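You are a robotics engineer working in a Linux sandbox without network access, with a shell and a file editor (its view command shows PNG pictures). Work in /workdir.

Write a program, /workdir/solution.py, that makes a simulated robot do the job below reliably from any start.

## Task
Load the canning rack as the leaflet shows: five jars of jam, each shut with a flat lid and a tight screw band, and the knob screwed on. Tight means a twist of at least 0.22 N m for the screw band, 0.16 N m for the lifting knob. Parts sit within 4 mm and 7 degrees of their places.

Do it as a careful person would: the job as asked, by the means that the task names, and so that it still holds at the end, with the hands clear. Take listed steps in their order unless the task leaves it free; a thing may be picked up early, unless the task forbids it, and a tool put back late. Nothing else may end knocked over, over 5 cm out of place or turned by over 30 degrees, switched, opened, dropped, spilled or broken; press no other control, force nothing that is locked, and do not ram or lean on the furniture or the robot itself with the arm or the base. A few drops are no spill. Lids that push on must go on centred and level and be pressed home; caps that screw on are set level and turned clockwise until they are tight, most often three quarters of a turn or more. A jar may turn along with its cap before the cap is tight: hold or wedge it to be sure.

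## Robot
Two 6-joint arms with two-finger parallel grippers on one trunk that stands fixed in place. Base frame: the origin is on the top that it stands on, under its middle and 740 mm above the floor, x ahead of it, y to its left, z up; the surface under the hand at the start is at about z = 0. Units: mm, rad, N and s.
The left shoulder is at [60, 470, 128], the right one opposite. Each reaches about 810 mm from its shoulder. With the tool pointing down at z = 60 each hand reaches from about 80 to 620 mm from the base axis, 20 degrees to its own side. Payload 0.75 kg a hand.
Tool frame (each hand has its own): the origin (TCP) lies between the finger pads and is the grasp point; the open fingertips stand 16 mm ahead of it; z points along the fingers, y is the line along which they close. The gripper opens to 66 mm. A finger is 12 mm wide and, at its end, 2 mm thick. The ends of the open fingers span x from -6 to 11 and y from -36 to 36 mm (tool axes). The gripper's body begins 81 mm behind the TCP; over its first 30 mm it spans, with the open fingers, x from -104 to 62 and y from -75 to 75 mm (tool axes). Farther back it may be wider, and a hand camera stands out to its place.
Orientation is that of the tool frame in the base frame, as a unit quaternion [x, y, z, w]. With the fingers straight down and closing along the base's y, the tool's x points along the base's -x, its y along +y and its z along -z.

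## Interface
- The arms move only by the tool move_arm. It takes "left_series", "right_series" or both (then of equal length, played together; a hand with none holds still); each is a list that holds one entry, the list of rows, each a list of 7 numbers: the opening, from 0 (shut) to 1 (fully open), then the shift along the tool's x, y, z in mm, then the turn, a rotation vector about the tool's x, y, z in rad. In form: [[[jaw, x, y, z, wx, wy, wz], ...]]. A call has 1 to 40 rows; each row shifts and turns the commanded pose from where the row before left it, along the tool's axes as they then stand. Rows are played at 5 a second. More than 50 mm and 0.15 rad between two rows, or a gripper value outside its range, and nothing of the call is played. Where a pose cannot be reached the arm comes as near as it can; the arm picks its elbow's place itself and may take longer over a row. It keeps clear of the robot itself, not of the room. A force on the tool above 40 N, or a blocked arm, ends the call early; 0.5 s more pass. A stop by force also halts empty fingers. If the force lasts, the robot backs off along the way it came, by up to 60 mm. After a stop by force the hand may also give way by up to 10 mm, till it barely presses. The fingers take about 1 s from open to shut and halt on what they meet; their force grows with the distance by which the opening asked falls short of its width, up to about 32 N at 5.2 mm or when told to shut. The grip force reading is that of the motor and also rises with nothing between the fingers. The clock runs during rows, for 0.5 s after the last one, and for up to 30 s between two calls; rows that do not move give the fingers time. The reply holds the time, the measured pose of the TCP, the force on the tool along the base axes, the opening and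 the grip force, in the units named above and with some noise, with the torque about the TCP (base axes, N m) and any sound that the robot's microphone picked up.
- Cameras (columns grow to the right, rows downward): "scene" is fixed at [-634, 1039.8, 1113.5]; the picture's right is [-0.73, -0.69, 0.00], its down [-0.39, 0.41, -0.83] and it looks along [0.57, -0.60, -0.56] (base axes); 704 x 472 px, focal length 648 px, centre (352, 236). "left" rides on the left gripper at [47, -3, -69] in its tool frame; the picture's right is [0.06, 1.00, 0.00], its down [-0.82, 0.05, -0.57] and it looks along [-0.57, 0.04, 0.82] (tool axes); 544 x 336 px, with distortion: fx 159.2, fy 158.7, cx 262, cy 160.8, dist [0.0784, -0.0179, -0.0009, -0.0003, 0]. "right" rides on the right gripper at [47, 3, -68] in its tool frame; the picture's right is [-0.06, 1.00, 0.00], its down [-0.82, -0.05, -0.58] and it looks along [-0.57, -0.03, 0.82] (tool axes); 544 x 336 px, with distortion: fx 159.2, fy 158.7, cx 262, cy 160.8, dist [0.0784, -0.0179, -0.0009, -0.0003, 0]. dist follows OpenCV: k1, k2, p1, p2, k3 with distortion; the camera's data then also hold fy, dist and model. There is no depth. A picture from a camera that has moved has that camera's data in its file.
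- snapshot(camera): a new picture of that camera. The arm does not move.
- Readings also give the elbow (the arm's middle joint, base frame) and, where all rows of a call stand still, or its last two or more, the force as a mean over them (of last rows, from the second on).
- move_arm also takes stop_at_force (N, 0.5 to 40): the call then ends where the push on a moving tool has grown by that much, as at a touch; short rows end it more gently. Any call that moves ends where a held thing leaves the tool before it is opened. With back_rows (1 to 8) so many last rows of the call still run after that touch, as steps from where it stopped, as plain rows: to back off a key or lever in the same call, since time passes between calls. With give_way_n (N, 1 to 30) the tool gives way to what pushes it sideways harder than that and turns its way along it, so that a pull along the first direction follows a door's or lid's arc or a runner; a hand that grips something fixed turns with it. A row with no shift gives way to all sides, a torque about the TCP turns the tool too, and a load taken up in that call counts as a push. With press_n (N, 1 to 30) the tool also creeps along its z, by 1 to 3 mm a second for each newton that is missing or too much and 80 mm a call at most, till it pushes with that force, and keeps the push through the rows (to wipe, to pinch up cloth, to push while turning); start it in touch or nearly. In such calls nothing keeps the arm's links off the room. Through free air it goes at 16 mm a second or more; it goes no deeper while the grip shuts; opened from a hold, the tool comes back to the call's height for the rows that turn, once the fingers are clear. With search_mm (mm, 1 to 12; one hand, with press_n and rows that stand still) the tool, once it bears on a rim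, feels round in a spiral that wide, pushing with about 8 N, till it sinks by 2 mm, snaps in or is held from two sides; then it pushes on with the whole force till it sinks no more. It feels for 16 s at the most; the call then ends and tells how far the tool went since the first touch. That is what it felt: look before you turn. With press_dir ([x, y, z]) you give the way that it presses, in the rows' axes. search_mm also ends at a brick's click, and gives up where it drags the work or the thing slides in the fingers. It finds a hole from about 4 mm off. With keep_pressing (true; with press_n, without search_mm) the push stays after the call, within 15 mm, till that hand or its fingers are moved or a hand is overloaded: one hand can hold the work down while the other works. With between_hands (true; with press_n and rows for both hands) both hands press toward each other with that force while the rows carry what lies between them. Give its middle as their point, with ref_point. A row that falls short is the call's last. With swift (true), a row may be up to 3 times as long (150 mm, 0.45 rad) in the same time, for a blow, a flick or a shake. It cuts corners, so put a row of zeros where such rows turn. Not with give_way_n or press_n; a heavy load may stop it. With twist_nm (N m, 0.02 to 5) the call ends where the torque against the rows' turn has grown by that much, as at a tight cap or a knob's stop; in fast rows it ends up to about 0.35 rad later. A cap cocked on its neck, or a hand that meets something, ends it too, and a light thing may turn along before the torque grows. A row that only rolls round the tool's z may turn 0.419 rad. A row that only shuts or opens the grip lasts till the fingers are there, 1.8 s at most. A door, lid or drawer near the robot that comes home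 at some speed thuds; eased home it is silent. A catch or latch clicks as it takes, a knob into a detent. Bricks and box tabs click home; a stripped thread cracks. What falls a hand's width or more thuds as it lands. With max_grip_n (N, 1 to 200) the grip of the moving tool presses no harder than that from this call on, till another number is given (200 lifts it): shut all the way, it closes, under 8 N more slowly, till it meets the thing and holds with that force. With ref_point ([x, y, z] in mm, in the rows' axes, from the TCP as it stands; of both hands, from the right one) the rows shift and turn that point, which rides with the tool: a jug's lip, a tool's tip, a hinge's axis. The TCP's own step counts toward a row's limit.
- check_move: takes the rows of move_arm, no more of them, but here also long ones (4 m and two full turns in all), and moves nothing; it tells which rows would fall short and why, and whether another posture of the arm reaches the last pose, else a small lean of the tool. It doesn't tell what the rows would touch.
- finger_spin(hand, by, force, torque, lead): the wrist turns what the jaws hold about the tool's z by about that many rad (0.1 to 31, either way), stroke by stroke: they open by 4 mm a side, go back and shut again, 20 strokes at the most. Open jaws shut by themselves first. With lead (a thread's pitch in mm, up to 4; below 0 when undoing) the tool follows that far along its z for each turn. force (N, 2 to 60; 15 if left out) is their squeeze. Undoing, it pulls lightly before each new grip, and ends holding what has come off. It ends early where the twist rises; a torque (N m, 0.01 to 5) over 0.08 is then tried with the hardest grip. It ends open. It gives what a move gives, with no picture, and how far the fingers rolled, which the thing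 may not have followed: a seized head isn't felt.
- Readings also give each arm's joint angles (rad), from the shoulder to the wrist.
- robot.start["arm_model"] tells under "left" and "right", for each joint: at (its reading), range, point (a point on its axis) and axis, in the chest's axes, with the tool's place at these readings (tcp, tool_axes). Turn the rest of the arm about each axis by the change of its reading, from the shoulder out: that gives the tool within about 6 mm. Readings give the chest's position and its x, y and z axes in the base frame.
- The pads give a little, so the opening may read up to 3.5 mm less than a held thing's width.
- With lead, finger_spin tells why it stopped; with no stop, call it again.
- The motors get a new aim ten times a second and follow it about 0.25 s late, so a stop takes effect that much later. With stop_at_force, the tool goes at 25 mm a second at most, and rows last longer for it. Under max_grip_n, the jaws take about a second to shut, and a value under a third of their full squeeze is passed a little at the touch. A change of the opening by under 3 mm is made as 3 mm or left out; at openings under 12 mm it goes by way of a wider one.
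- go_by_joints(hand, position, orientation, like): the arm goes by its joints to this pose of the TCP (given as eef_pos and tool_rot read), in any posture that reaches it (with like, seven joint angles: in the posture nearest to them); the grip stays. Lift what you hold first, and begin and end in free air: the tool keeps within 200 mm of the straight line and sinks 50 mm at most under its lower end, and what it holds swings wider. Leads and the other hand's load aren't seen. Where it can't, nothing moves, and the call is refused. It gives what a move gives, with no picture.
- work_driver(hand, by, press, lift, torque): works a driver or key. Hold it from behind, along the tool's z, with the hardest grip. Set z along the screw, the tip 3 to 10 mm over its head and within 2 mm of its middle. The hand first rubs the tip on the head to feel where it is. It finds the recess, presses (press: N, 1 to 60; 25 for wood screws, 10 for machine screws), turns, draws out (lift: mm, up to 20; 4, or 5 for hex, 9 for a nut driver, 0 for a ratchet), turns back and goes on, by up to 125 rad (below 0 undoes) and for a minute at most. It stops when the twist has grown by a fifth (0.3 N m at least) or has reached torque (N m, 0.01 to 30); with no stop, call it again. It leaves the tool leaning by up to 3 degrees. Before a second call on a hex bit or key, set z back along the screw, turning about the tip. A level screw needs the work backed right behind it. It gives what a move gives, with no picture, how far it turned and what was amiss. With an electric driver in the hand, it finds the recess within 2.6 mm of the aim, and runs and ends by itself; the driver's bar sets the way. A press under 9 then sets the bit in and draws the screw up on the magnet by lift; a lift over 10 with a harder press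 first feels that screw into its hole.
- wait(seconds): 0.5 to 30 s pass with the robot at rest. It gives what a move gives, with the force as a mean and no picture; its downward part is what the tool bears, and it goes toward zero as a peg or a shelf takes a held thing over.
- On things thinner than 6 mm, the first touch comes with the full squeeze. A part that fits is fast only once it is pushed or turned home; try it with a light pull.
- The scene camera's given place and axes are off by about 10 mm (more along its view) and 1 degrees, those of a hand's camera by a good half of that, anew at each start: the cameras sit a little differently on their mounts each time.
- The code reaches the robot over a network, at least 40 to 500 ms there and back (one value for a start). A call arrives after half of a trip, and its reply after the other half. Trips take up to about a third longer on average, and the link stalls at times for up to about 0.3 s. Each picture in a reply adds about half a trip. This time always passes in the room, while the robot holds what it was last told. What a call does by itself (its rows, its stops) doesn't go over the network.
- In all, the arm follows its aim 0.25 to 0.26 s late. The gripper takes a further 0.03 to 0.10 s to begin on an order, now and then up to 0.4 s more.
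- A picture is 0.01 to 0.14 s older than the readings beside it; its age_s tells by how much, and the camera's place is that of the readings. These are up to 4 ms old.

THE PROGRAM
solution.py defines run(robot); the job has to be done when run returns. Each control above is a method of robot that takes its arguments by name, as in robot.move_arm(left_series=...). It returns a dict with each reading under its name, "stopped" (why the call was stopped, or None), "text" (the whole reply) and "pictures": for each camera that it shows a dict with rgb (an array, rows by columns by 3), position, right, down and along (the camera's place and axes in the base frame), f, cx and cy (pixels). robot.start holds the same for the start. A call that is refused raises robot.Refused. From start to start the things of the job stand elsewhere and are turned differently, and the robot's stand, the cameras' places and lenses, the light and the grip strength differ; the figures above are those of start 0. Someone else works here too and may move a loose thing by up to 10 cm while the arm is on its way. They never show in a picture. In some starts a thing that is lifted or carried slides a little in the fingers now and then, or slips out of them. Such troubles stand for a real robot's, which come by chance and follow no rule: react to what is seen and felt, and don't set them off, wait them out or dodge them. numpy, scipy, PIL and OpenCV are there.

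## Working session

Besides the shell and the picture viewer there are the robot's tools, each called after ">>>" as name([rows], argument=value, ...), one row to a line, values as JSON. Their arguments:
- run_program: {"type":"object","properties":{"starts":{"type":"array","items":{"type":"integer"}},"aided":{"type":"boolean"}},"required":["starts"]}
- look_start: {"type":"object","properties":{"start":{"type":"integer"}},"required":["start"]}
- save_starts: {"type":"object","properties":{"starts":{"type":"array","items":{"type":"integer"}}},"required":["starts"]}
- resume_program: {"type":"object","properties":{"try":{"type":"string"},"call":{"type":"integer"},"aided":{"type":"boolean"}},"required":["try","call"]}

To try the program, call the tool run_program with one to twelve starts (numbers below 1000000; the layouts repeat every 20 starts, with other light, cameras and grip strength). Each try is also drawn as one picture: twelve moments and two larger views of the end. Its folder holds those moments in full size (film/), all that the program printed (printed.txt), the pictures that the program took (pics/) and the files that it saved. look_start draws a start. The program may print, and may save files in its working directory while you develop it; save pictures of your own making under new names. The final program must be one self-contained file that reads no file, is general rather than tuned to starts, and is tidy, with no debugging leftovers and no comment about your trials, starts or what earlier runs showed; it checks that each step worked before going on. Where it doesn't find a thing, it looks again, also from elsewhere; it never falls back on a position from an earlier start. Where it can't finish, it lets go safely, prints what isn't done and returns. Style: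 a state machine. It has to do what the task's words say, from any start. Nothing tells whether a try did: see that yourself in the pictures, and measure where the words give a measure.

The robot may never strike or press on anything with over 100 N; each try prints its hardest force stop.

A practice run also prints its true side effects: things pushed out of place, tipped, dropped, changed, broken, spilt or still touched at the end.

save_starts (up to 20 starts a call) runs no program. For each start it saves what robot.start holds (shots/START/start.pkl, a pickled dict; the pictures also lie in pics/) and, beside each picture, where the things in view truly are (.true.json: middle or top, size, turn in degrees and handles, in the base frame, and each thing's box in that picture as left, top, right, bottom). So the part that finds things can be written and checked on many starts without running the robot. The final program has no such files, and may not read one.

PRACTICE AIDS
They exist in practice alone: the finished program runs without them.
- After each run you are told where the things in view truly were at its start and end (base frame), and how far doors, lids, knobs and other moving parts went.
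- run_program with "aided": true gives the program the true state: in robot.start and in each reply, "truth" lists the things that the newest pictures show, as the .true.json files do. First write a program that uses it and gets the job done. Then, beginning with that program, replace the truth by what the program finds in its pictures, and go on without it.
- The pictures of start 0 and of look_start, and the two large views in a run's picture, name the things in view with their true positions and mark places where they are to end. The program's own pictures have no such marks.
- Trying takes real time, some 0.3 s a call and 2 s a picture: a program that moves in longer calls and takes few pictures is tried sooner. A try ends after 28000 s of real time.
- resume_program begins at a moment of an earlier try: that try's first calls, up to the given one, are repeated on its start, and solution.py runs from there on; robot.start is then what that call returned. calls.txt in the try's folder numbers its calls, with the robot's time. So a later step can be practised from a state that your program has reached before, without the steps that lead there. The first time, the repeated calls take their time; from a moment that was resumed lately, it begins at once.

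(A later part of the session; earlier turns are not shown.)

View /workdir/v/a.png

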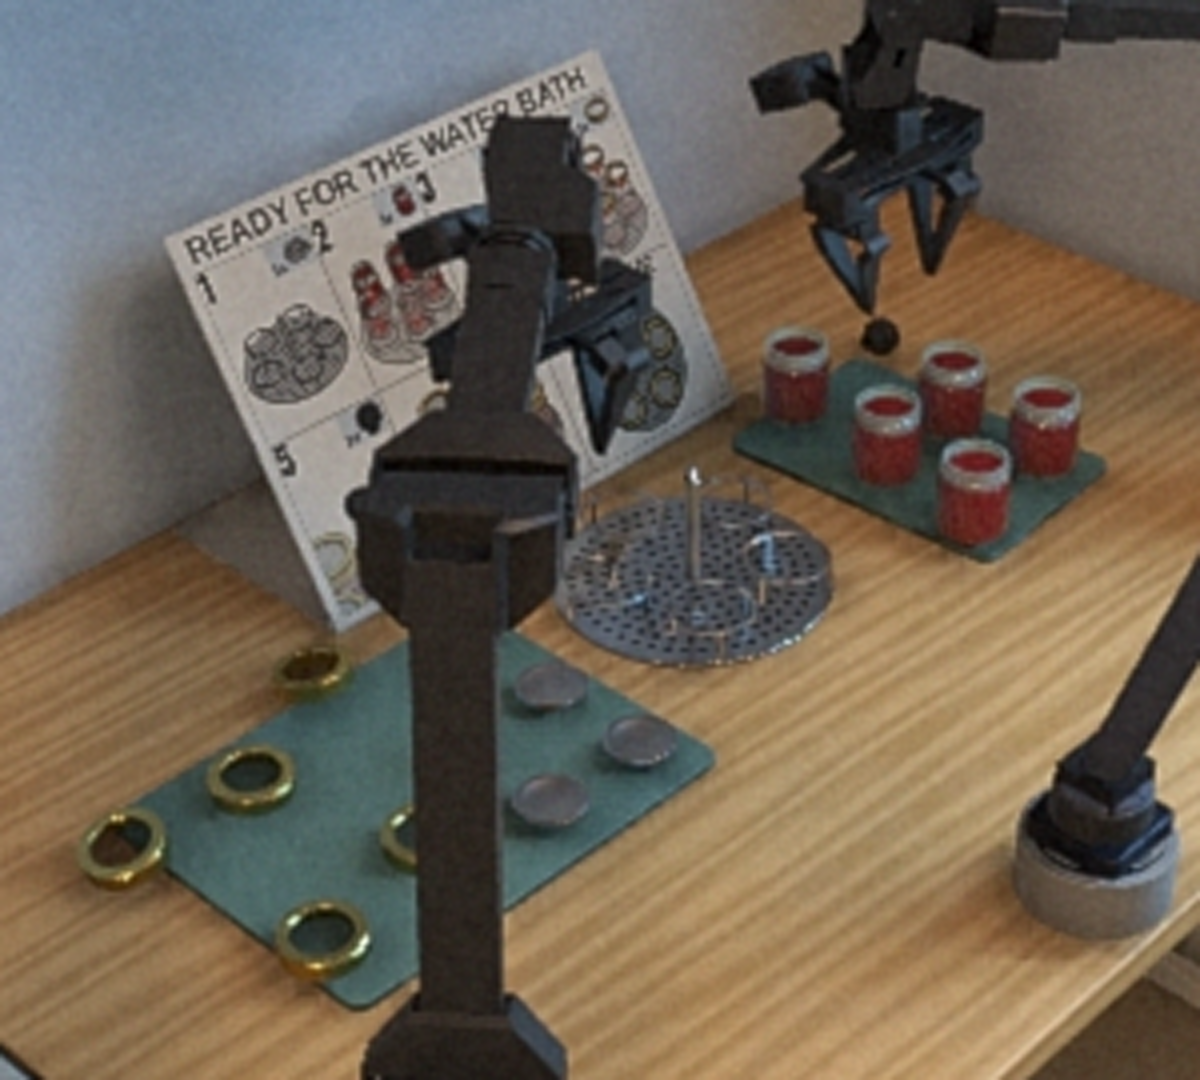

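View /workdir/v/b.png

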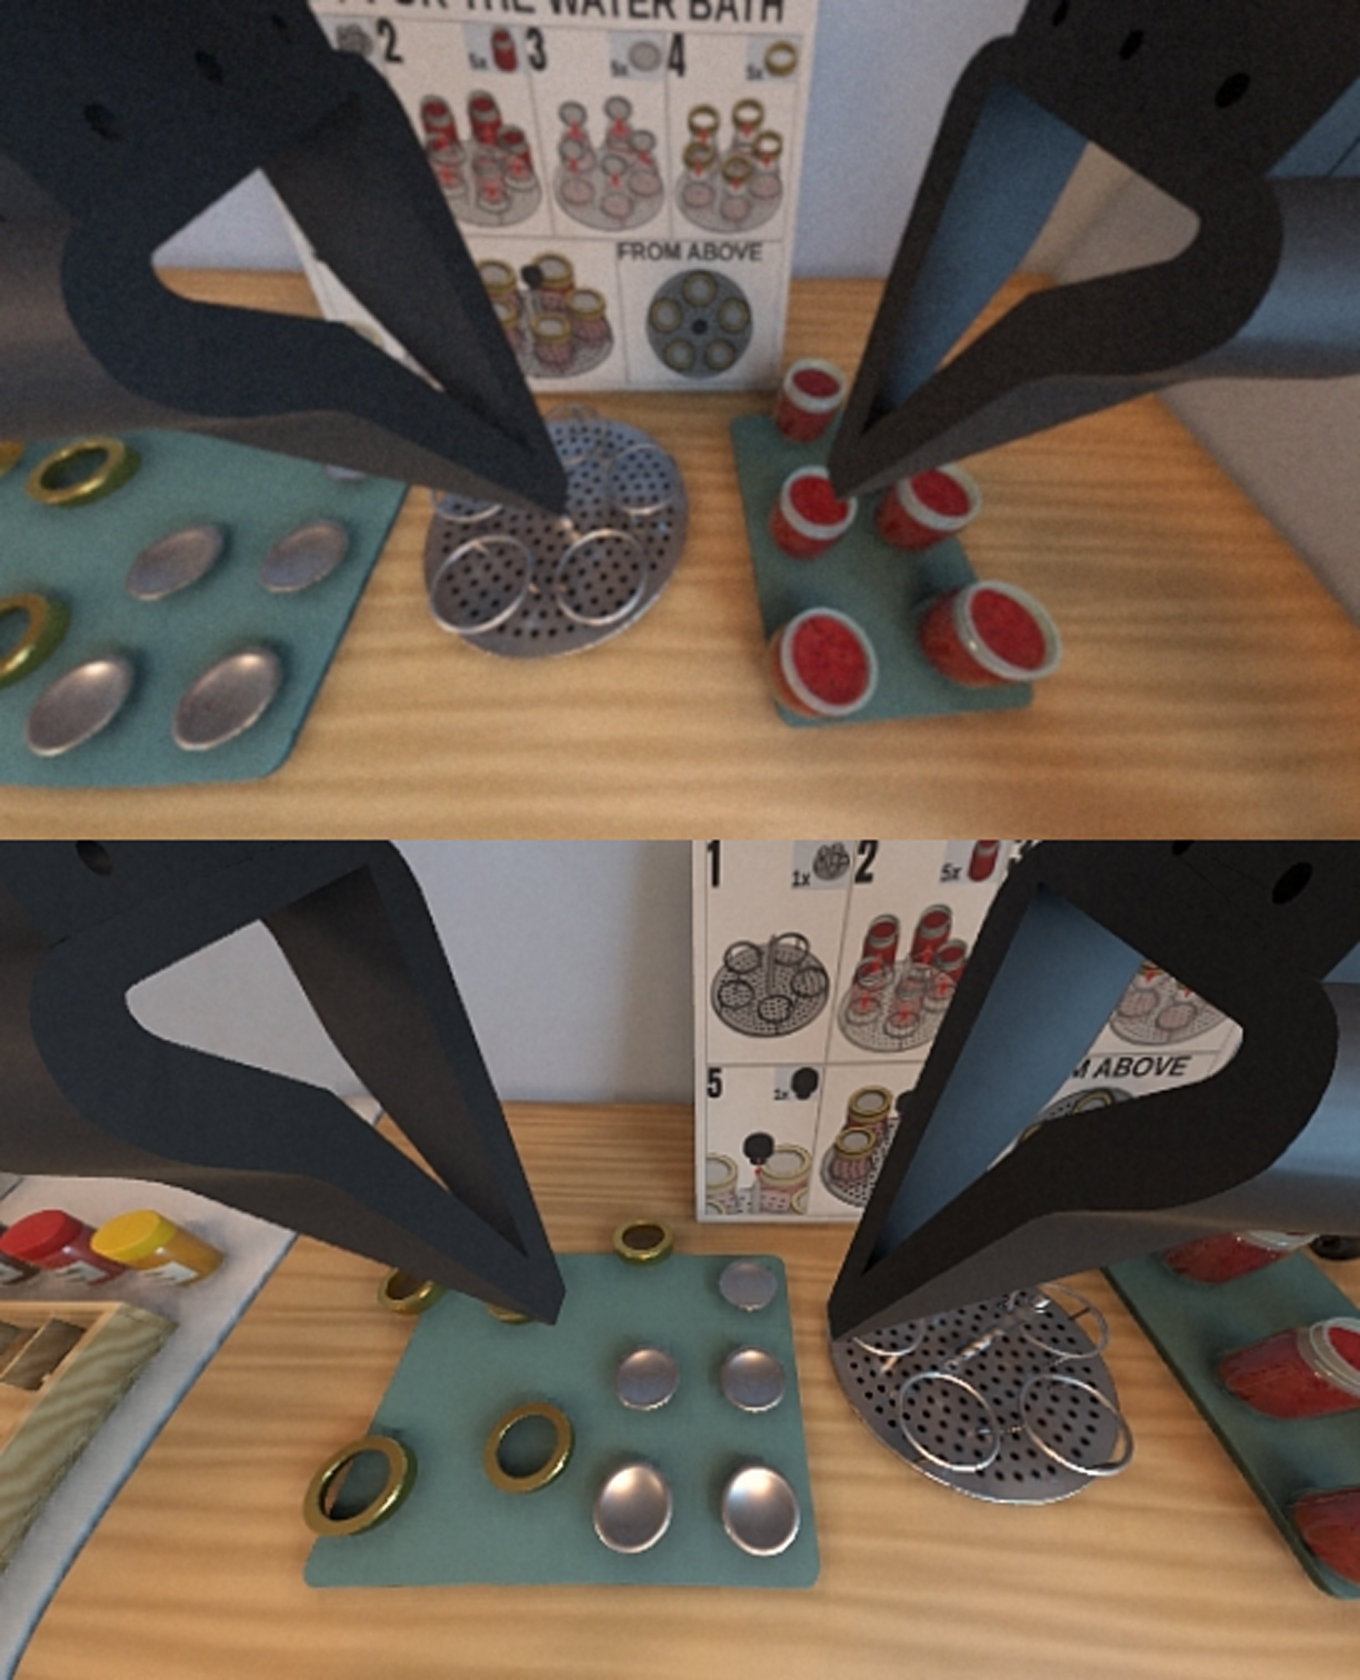

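```bash
cd /workdir; python3 -c "
import cv2,numpy as np
for g in range(4):
    ims=[]
    for s in range(g*5,g*5+5):
        a=cv2.imread(f'shots/{s}/pics/000_scene.png')[68:404,100:644]
        r=cv2.imread(f'shots/{s}/pics/000_right.png')[::-1,::-1]
        l=cv2.imread(f'shots/{s}/pics/000_left.png')[::-1,::-1]
        im=np.hstack([a,l,r]).copy(); cv2.putText(im,str(s),(5,25),0,1,(0,255,255),2)
        ims.append(im)
    cv2.imwrite(f'v/g{g}.png',np.vstack(ims))
"
```

```text
(no output)
```

View /workdir/v/g0.png

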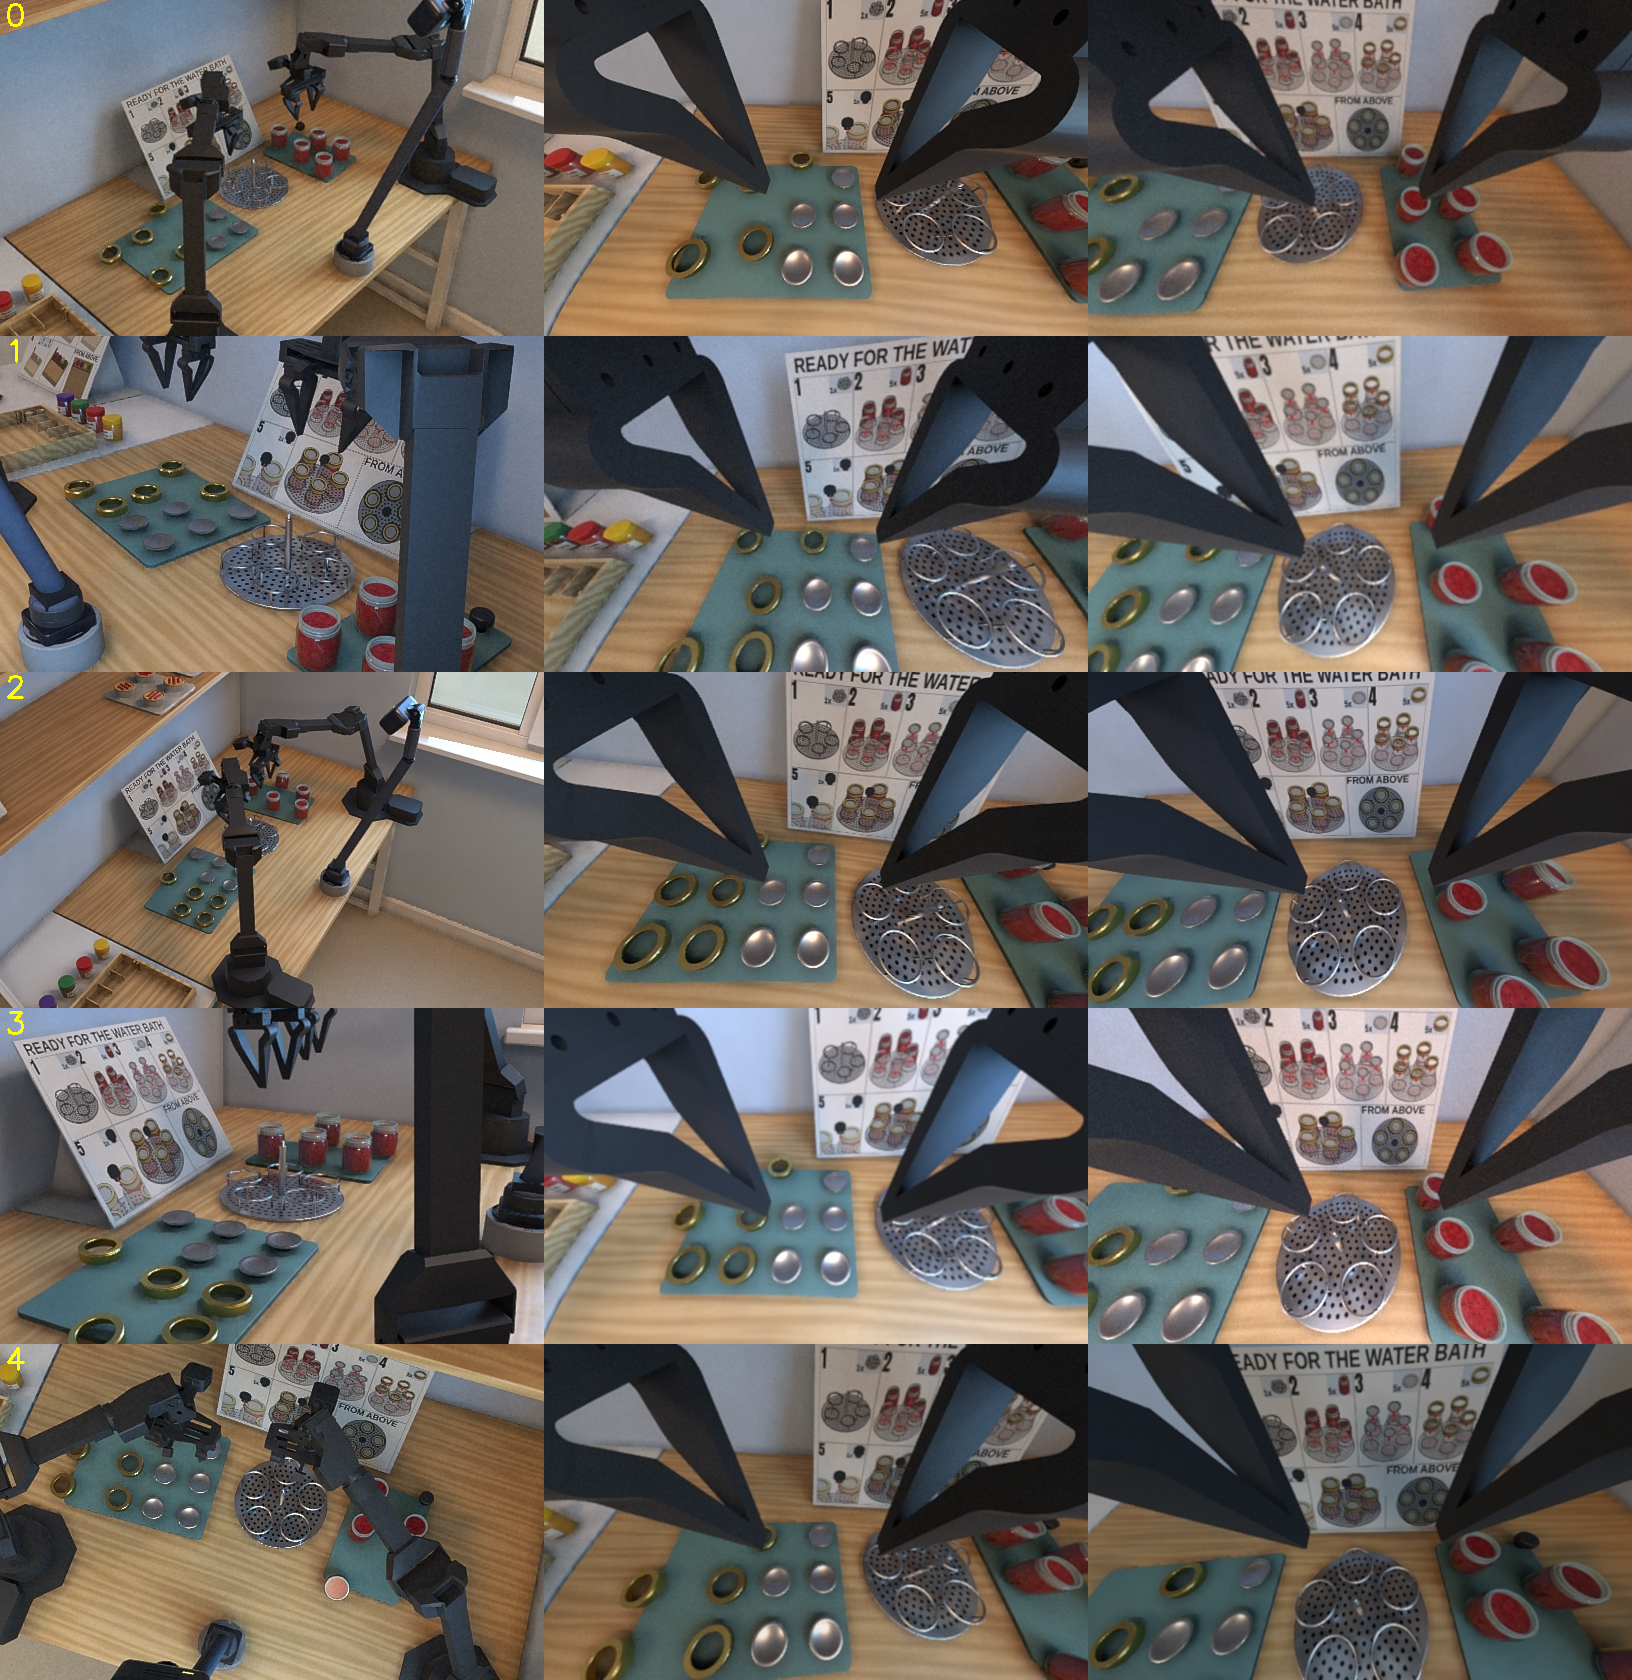

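View /workdir/v/g2.png

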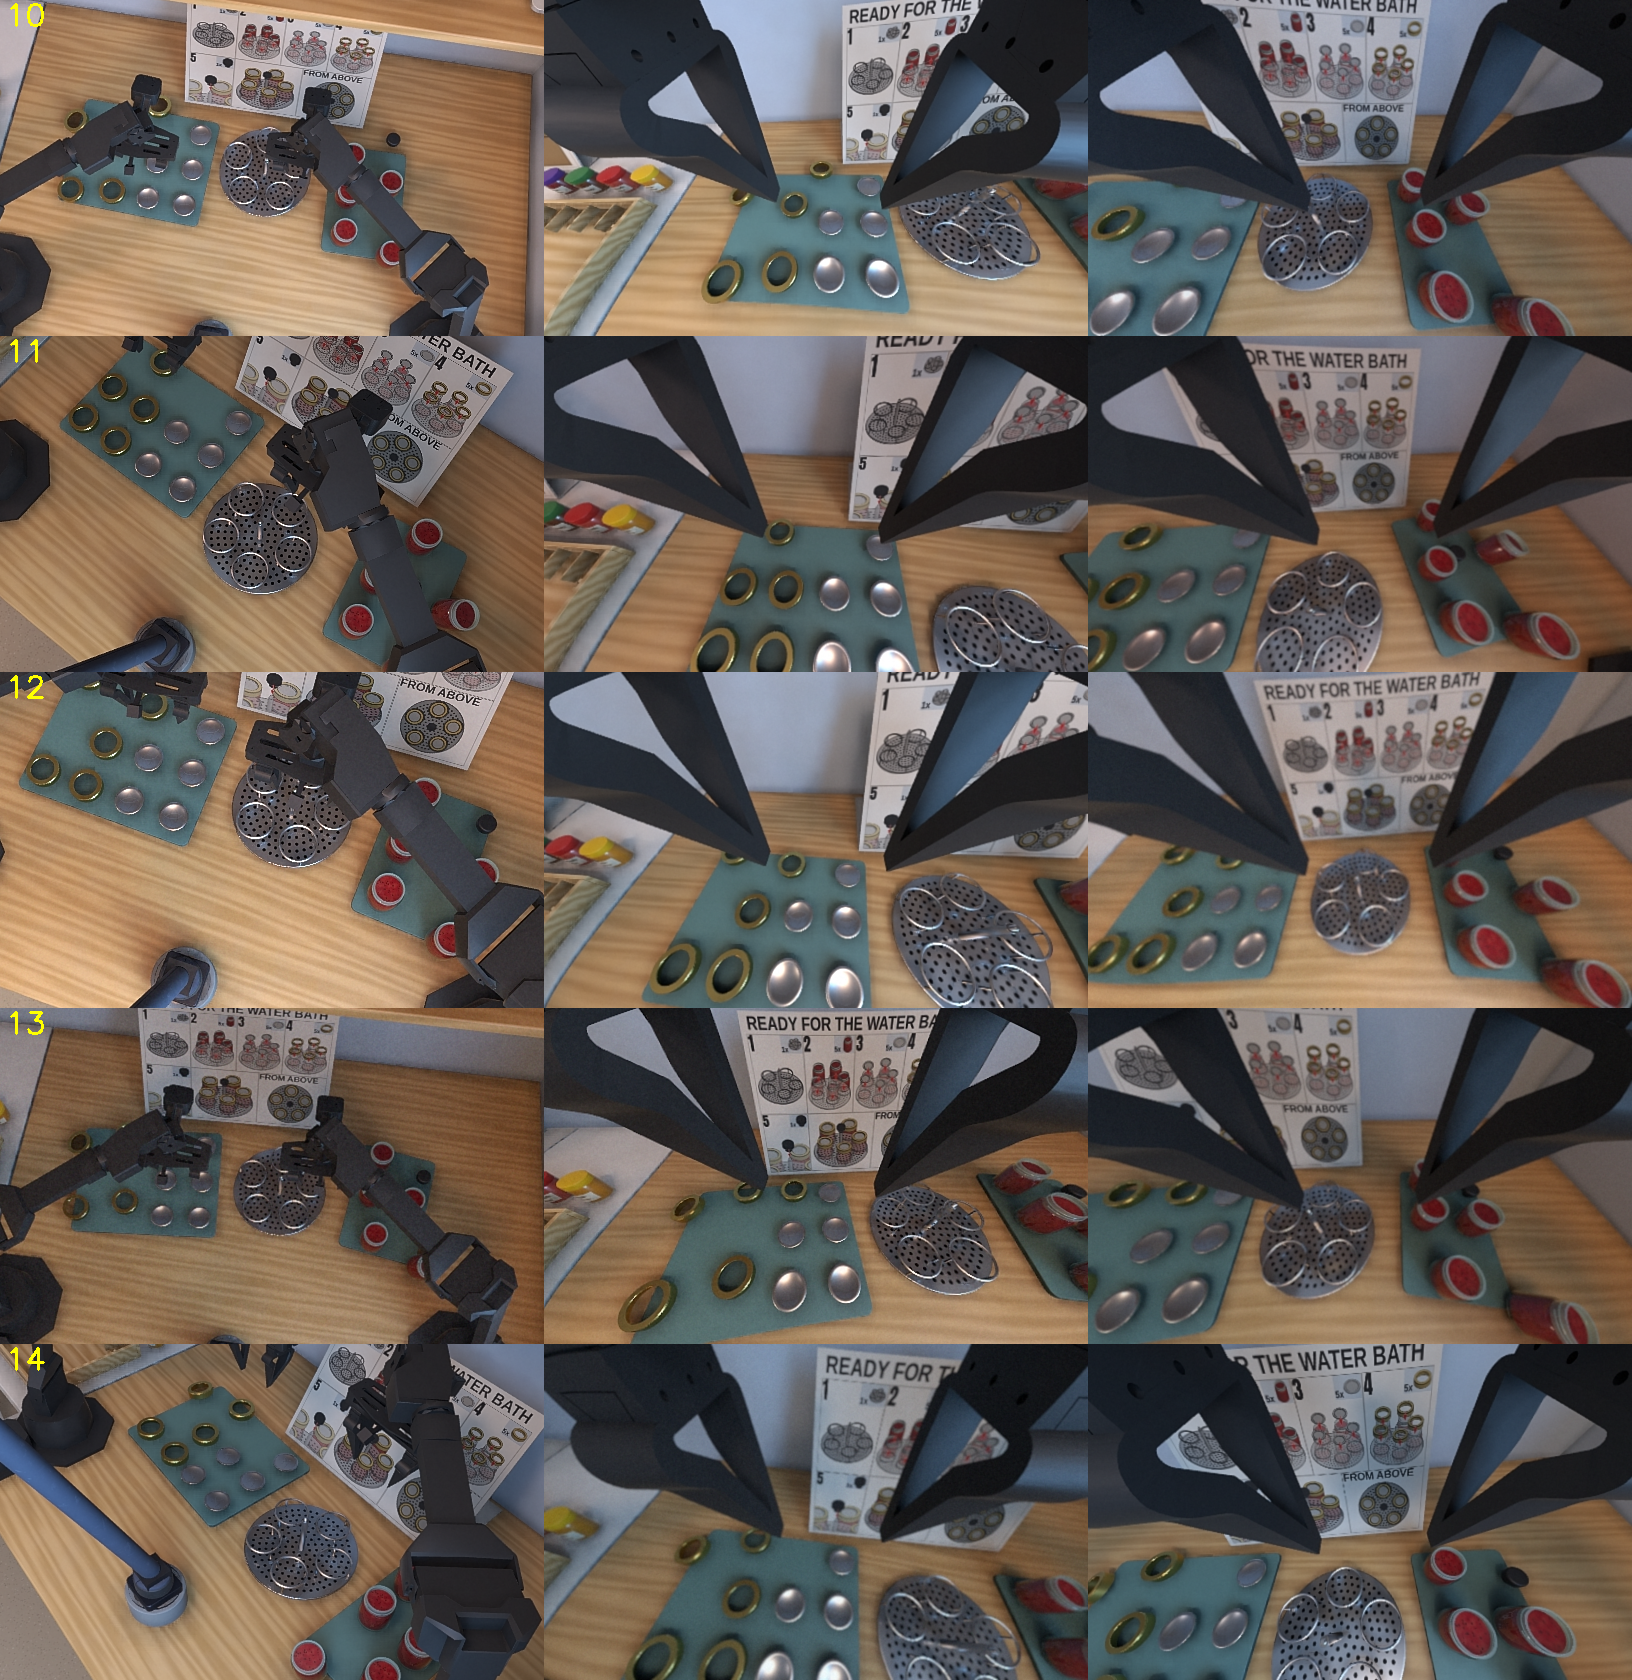

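View /workdir/v/g3.png

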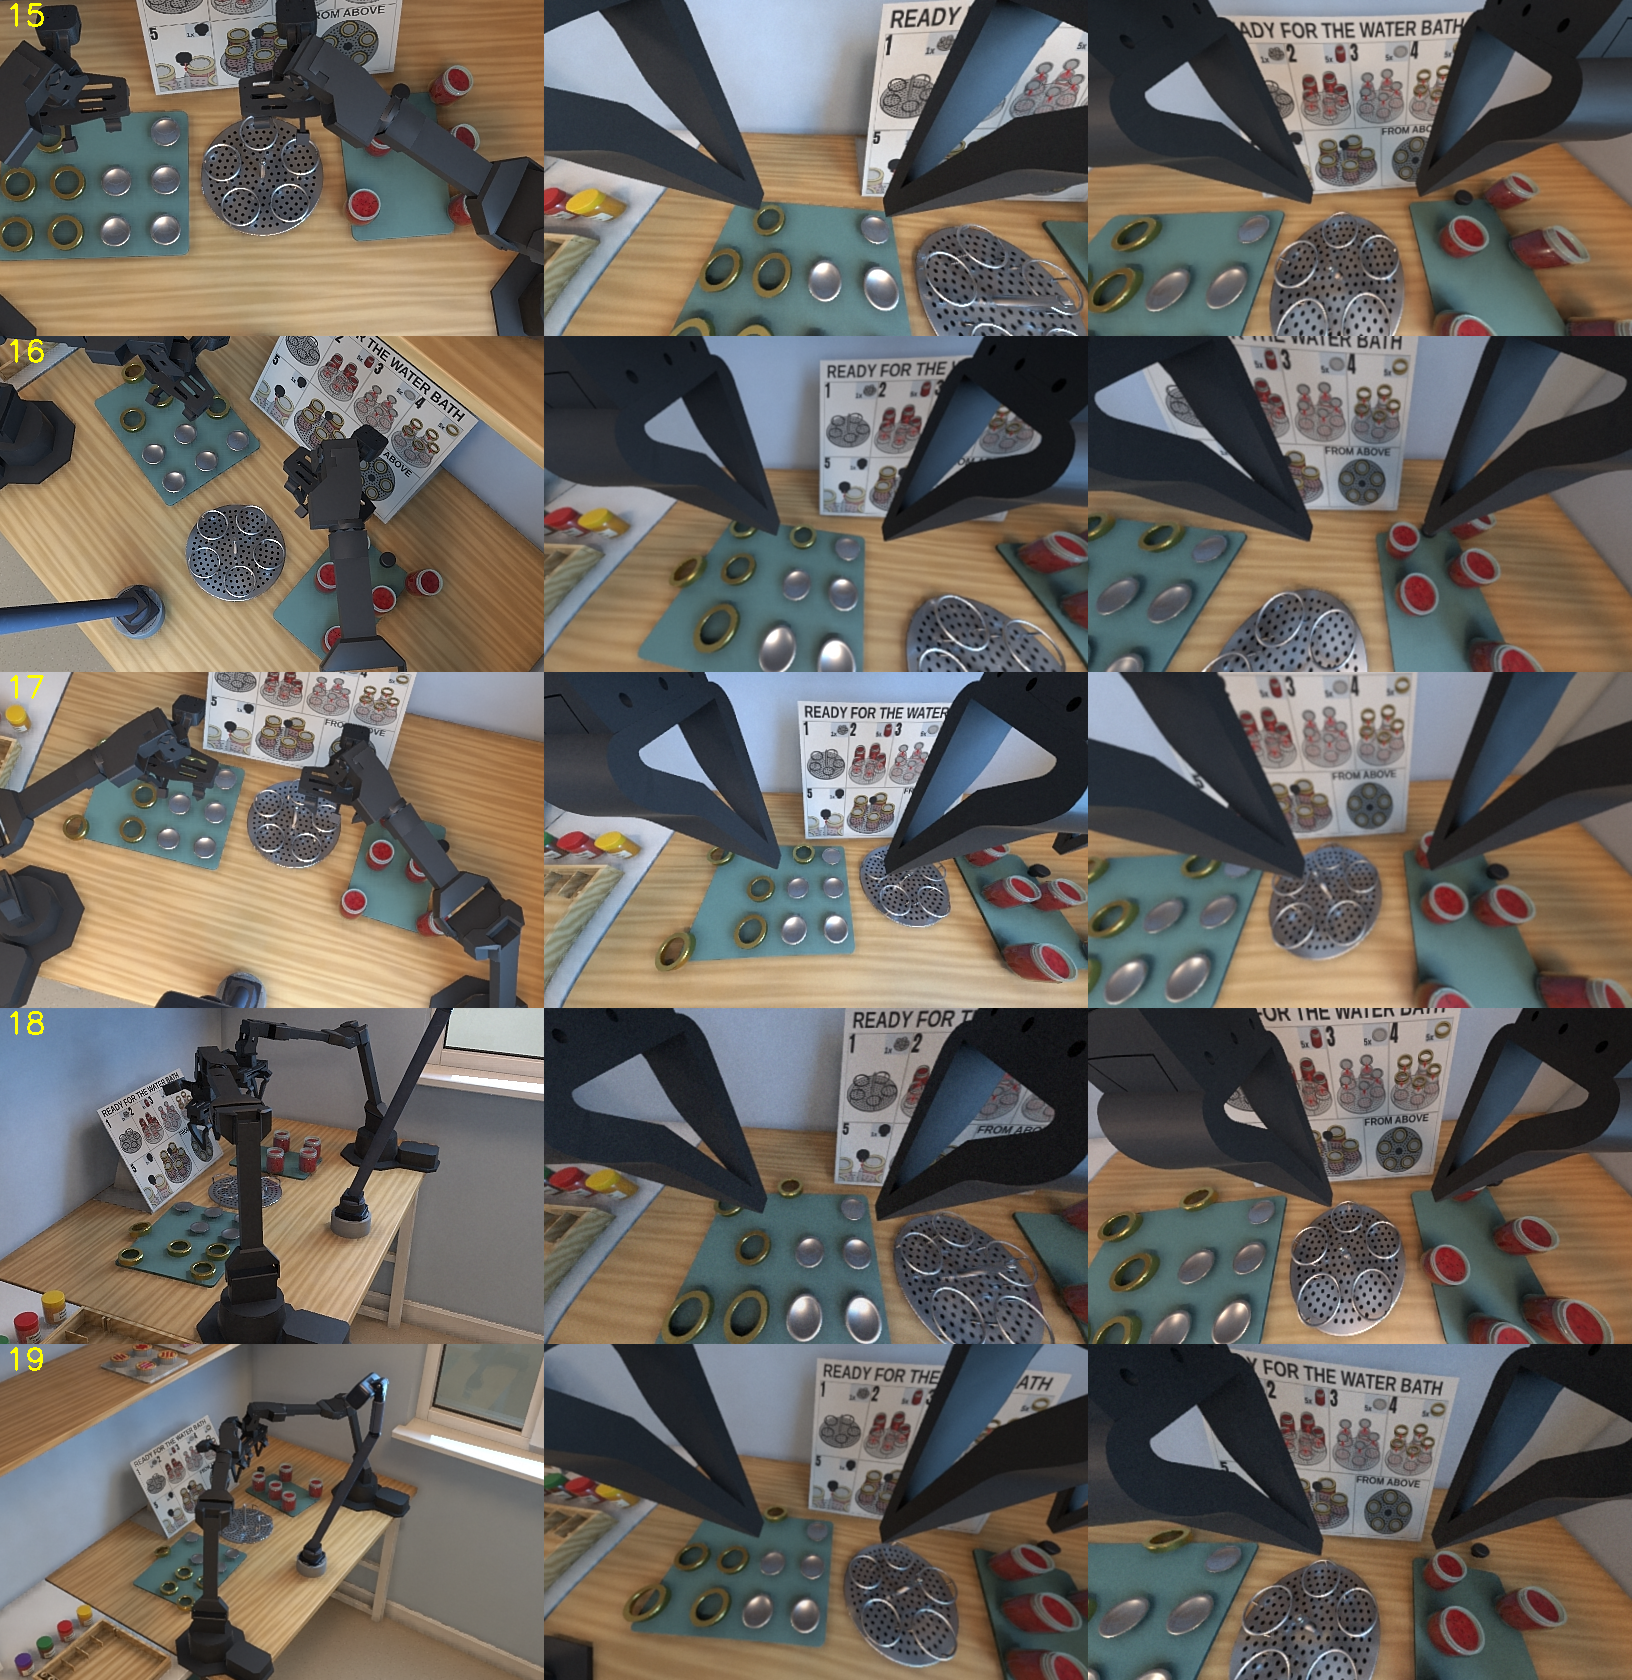

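```bash
cd /workdir; python3 -c "
import cv2,numpy as np,pickle
from scipy.spatial.transform import Rotation as R
np.set_printoptions(precision=2,suppress=True,linewidth=200)
for s in range(20):
    d=pickle.load(open(f'shots/{s}/start.pkl','rb'))
    p=d['pictures']['scene']
    print(s,'scene',p['position'],p['f'],p['rgb'].shape,p.get('dist'),'chest',d['chest position'], np.array(d['arm_model']['left']['point'][0]),np.array(d['arm_model']['right']['point'][0]))
    for h in ['left','right']:
        p=d['pictures'][h]; Rm=R.from_quat(d[h+'_tool_rot']).as_matrix(); t=np.array(d[h+'_eef_pos'])
        print('    ',h,t,Rm.T@(p['position']-t),Rm.T@p['along'],Rm.T@p['right'],p['f'],p['cx'],p['cy'],p['rgb'].shape[:2],p.get('dist'),p.get('model'))
a=cv2.imread('shots/1/pics/000_scene.png')
cv2.imwrite('v/a.png',cv2.resize(a[150:472,150:630],None,fx=3.3,fy=3.3,interpolation=cv2.INTER_CUBIC))
a=cv2.imread('shots/3/pics/000_scene.png')
cv2.imwrite('v/b.png',cv2.resize(a[60:420,100:520],None,fx=3.6,fy=3.6,interpolation=cv2.INTER_CUBIC))
"
```

```text
0 scene [-634.  1039.8 1113.5] 648.4 (472, 704, 3) None chest [0.1, 0.1, 128.1] [ 60. 470. -48.] [  60. -470.  -48.]
     left [324.6 137.6 249.6] [ 48.16  -2.91 -67.15] [-0.57  0.04  0.82] [ 0.06  1.   -0.  ] 159.2 262.0 160.8 (336, 544) [ 0.08 -0.02 -0.   -0.    0.  ] radial
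     right [ 310.8 -167.2  250.4] [ 47.77   2.66 -68.46] [-0.57 -0.03  0.82] [-0.06  1.   -0.  ] 159.2 262.0 160.8 (336, 544) [ 0.08 -0.02 -0.   -0.    0.  ] radial
1 scene [-238.9 -620.1  531.6] 625.9 (472, 704, 3) None chest [0.2, 0.1, 128.0] [ 60. 470. -48.] [  60. -470.  -48.]
     left [310.  168.2 250.2] [ 47.16  -3.38 -67.38] [-0.58  0.03  0.82] [0.06 1.   0.  ] 159.2 262.0 160.8 (336, 544) [ 0.08 -0.02 -0.   -0.    0.  ] radial
     right [ 327.6 -131.4  249.8] [ 47.03   2.72 -68.47] [-0.57 -0.04  0.82] [-0.06  1.    0.  ] 159.2 262.0 160.8 (336, 544) [ 0.08 -0.02 -0.   -0.    0.  ] radial
2 scene [-484.4 1418.2 1539.5] 648.4 (472, 704, 3) None chest [-0.1, 0.1, 128.1] [ 60. 470. -48.] [  60. -470.  -48.]
     left [335.7 109.3 249.5] [ 48.26  -2.75 -67.06] [-0.58  0.03  0.82] [0.06 1.   0.  ] 159.2 262.0 160.8 (336, 544) [ 0.08 -0.02 -0.   -0.    0.  ] radial
     right [ 333.3 -114.8  249.5] [ 47.77   2.62 -68.67] [-0.57 -0.03  0.82] [-0.06  1.   -0.  ] 159.2 262.0 160.8 (336, 544) [ 0.08 -0.02 -0.   -0.    0.  ] radial
3 scene [ 47.5 880.  387. ] 627.2 (472, 704, 3) None chest [-0.0, 0.0, 128.0] [ 60. 470. -48.] [  60. -470.  -48.]
     left [314.3 159.6 250.4] [ 47.46  -2.21 -67.15] [-0.57  0.04  0.82] [ 0.06  1.   -0.  ] 159.2 262.0 160.8 (336, 544) [ 0.08 -0.02 -0.   -0.    0.  ] radial
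     right [344.7 -77.4 248.9] [ 47.67   3.12 -68.68] [-0.57 -0.03  0.82] [-0.06  1.   -0.  ] 159.2 262.0 160.8 (336, 544) [ 0.08 -0.02 -0.   -0.    0.  ] radial
4 scene [ -96.1  -85.7 1397.1] 648.4 (472, 704, 3) None chest [0.1, -0.1, 128.1] [ 60. 470. -48.] [  60. -470.  -48.]
     left [309.3 169.6 249.9] [ 48.    -2.68 -67.36] [-0.58  0.03  0.82] [0.06 1.   0.  ] 159.2 262.0 160.8 (336, 544) [ 0.08 -0.02 -0.   -0.    0.  ] radial
     right [347.5 -63.1 249.3] [ 47.47   2.62 -68.57] [-0.57 -0.04  0.82] [-0.06  1.    0.  ] 159.2 262.0 160.8 (336, 544) [ 0.08 -0.02 -0.   -0.    0.  ] radial
5 scene [ -38.6  206.  1368.9] 648.4 (472, 704, 3) None chest [-0.1, -0.1, 128.1] [ 60. 470. -48.] [  60. -470.  -48.]
     left [273.   93.3 297.1] [ 46.42  -2.47 -67.36] [-0.57  0.04  0.82] [ 0.06  1.   -0.  ] 159.2 262.0 160.8 (336, 544) [ 0.08 -0.02 -0.   -0.    0.  ] radial
     right [ 336.6 -105.3  249.4] [ 46.67   3.56 -68.58] [-0.57 -0.04  0.82] [-0.06  1.    0.  ] 159.2 262.0 160.8 (336, 544) [ 0.08 -0.02 -0.   -0.    0.  ] radial
6 scene [-376.3 1407.2  754.6] 648.4 (472, 704, 3) None chest [-0.2, 0.0, 128.0] [ 60. 470. -48.] [  60. -470.  -48.]
     left [314.2 159.7 249.9] [ 47.06  -1.77 -67.06] [-0.57  0.03  0.82] [0.06 1.   0.  ] 159.2 262.0 160.8 (336, 544) [ 0.08 -0.02 -0.   -0.    0.  ] radial
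     right [ 307.9 -172.3  250.7] [ 47.33   3.46 -68.47] [-0.57 -0.04  0.82] [-0.06  1.    0.  ] 159.2 262.0 160.8 (336, 544) [ 0.08 -0.02 -0.   -0.    0.  ] radial
7 scene [  66.8 -467.2  935.7] 648.4 (472, 704, 3) None chest [0.0, -0.0, 128.0] [ 60. 470. -48.] [  60. -470.  -48.]
     left [308.9 172.1 296.3] [ 46.33  -2.87 -67.37] [-0.57  0.03  0.82] [0.06 1.   0.  ] 159.2 262.0 160.8 (336, 544) [ 0.08 -0.02 -0.   -0.    0.  ] radial
     right [ 321.2 -145.7  277.3] [ 46.67   3.05 -68.68] [-0.57 -0.04  0.82] [-0.06  1.    0.  ] 159.2 262.0 160.8 (336, 544) [ 0.08 -0.02 -0.   -0.    0.  ] radial
8 scene [ 105.2 -199.9 1061.5] 640.0 (472, 704, 3) None chest [-0.0, -0.1, 127.9] [ 60. 470. -48.] [  60. -470.  -48.]
     left [321.1 147.7 282.6] [ 47.03  -2.17 -67.76] [-0.57  0.03  0.82] [0.06 1.   0.  ] 159.2 262.0 160.8 (336, 544) [ 0.08 -0.02 -0.   -0.    0.  ] radial
     right [ 321.1 -145.8  272.6] [ 47.2    3.29 -68.47] [-0.58 -0.04  0.82] [-0.06  1.    0.  ] 159.2 262.0 160.8 (336, 544) [ 0.08 -0.02 -0.   -0.    0.  ] radial
9 scene [  52.7 -500.6  900.3] 648.4 (472, 704, 3) None chest [-0.1, -0.1, 127.9] [ 60. 470. -48.] [  60. -470.  -48.]
     left [273.3  93.5 296.2] [ 46.63  -2.28 -67.26] [-0.58  0.03  0.82] [0.06 1.   0.  ] 159.2 262.0 160.8 (336, 544) [ 0.08 -0.02 -0.   -0.    0.  ] radial
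     right [ 318.9 -150.4  287.7] [ 46.72   3.58 -68.87] [-0.57 -0.04  0.82] [-0.06  1.    0.  ] 159.2 262.0 160.8 (336, 544) [ 0.08 -0.02 -0.   -0.    0.  ] radial
10 scene [ -58.2  -69.3 1390. ] 648.4 (472, 704, 3) None chest [0.1, -0.1, 128.1] [ 60. 470. -48.] [  60. -470.  -48.]
     left [305.7 177.1 250.6] [ 46.03  -3.27 -67.28] [-0.57  0.03  0.82] [0.06 1.   0.  ] 159.2 262.0 160.8 (336, 544) [ 0.08 -0.02 -0.   -0.    0.  ] radial
     right [ 328.7 -127.1  249.6] [ 46.34   2.96 -68.67] [-0.57 -0.03  0.82] [-0.06  1.    0.  ] 159.2 262.0 160.8 (336, 544) [ 0.08 -0.02 -0.   -0.    0.  ] radial
11 scene [  13.4 -191.5 1044. ] 600.8 (472, 704, 3) None chest [-0.0, -0.0, 128.1] [ 60. 470. -48.] [  60. -470.  -48.]
     left [337.7 244.6 251.5] [ 47.59  -3.65 -67.16] [-0.57  0.03  0.82] [ 0.06  1.   -0.  ] 159.2 262.0 160.8 (336, 544) [ 0.08 -0.02 -0.   -0.    0.  ] radial
     right [276.5 -83.4 280.6] [ 47.2    2.16 -68.55] [-0.57 -0.04  0.82] [-0.06  1.    0.  ] 159.2 262.0 160.8 (336, 544) [ 0.08 -0.02 -0.   -0.    0.  ] radial
12 scene [ -24.6 -147.1 1052.1] 638.8 (472, 704, 3) None chest [-0.0, -0.0, 127.9] [ 60. 470. -48.] [  60. -470.  -48.]
     left [326.2 134.5 250.3] [ 47.52  -3.74 -67.45] [-0.57  0.04  0.82] [ 0.06  1.   -0.  ] 159.2 262.0 160.8 (336, 544) [ 0.08 -0.02 -0.   -0.    0.  ] radial
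     right [ 270.5 -100.9  281.7] [ 46.99   2.15 -68.45] [-0.57 -0.03  0.82] [-0.06  1.   -0.  ] 159.2 262.0 160.8 (336, 544) [ 0.08 -0.02 -0.   -0.    0.  ] radial
13 scene [-114.2  -72.1 1397.8] 648.4 (472, 704, 3) None chest [-0.0, -0.1, 127.9] [ 60. 470. -48.] [  60. -470.  -48.]
     left [322.  144.9 250. ] [ 47.45  -3.78 -67.08] [-0.58  0.04  0.82] [ 0.06  1.   -0.  ] 159.2 262.0 160.8 (336, 544) [ 0.08 -0.02 -0.   -0.    0.  ] radial
     right [ 325.  -136.2  249.8] [ 46.43   2.55 -68.76] [-0.57 -0.03  0.82] [-0.06  1.   -0.  ] 159.2 262.0 160.8 (336, 544) [ 0.08 -0.02 -0.   -0.    0.  ] radial
14 scene [-170.7 -449.4  854.3] 560.1 (472, 704, 3) None chest [0.0, 0.0, 127.9] [ 60. 470. -48.] [  60. -470.  -48.]
     left [323.3 141.3 249.7] [ 46.72  -3.98 -66.78] [-0.57  0.03  0.82] [0.06 1.   0.  ] 159.2 262.0 160.8 (336, 544) [ 0.08 -0.02 -0.   -0.    0.  ] radial
     right [ 324.4 -139.4  249.6] [ 46.87   2.11 -68.67] [-0.57 -0.03  0.82] [-0.06  1.    0.  ] 159.2 262.0 160.8 (336, 544) [ 0.08 -0.02 -0.   -0.    0.  ] radial
15 scene [  62.1   22.8 1083.8] 648.4 (472, 704, 3) None chest [0.0, 0.2, 127.9] [ 60. 470. -48.] [  60. -470.  -48.]
     left [351.7 225.2 250.7] [ 46.57  -3.51 -67.58] [-0.57  0.03  0.82] [0.06 1.   0.  ] 159.2 262.0 160.8 (336, 544) [ 0.08 -0.02 -0.   -0.    0.  ] radial
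     right [346.4 -69.4 248.7] [ 46.87   2.91 -68.68] [-0.57 -0.04  0.82] [-0.06  1.    0.  ] 159.2 262.0 160.8 (336, 544) [ 0.08 -0.02 -0.   -0.    0.  ] radial
16 scene [  41.7 -271.7 1083.5] 537.3 (472, 704, 3) None chest [0.1, -0.0, 128.0] [ 60. 470. -48.] [  60. -470.  -48.]
     left [300.7 185.  251.6] [ 47.43  -2.18 -67.25] [-0.57  0.04  0.82] [0.06 1.   0.  ] 159.2 262.0 160.8 (336, 544) [ 0.08 -0.02 -0.   -0.    0.  ] radial
     right [ 327.3 -130.9  251.1] [ 47.79   2.9  -68.75] [-0.57 -0.03  0.82] [-0.06  1.    0.  ] 159.2 262.0 160.8 (336, 544) [ 0.08 -0.02 -0.   -0.    0.  ] radial
17 scene [-150.3  -65.3 1369.3] 648.4 (472, 704, 3) None chest [0.0, -0.1, 128.0] [ 60. 470. -48.] [  60. -470.  -48.]
     left [298.  190.7 303.4] [ 46.94  -1.98 -67.65] [-0.57  0.03  0.82] [0.06 1.   0.  ] 159.2 262.0 160.8 (336, 544) [ 0.08 -0.02 -0.   -0.    0.  ] radial
     right [341.1 -90.3 248.8] [ 47.14   3.32 -68.88] [-0.57 -0.04  0.82] [-0.06  1.    0.  ] 159.2 262.0 160.8 (336, 544) [ 0.08 -0.02 -0.   -0.    0.  ] radial
18 scene [-353.4 1411.5  838.2] 648.4 (472, 704, 3) None chest [-0.1, -0.1, 128.3] [ 60. 470. -48.] [  60. -470.  -48.]
     left [314.7 160.2 249.8] [ 46.16  -2.87 -67.48] [-0.57  0.03  0.82] [ 0.06  1.   -0.  ] 159.2 262.0 160.8 (336, 544) [ 0.08 -0.02 -0.   -0.    0.  ] radial
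     right [ 333.5 -115.9  249.8] [ 46.82   3.38 -68.76] [-0.57 -0.04  0.82] [-0.06  1.    0.  ] 159.2 262.0 160.8 (336, 544) [ 0.08 -0.02 -0.   -0.    0.  ] radial
19 scene [-755.2 1440.6 1450. ] 648.4 (472, 704, 3) None chest [0.1, -0.0, 128.1] [ 60. 470. -48.] [  60. -470.  -48.]
     left [273.1  93.2 283.3] [ 46.09  -2.94 -67.57] [-0.57  0.03  0.82] [ 0.06  1.   -0.  ] 159.2 262.0 160.8 (336, 544) [ 0.08 -0.02 -0.   -0.    0.  ] radial
     right [ 326.1 -133.6  249.6] [ 46.6    3.25 -68.59] [-0.57 -0.03  0.82] [-0.06  1.   -0.  ] 159.2 262.0 160.8 (336, 544) [ 0.08 -0.02 -0.   -0.    0.  ] radial
```

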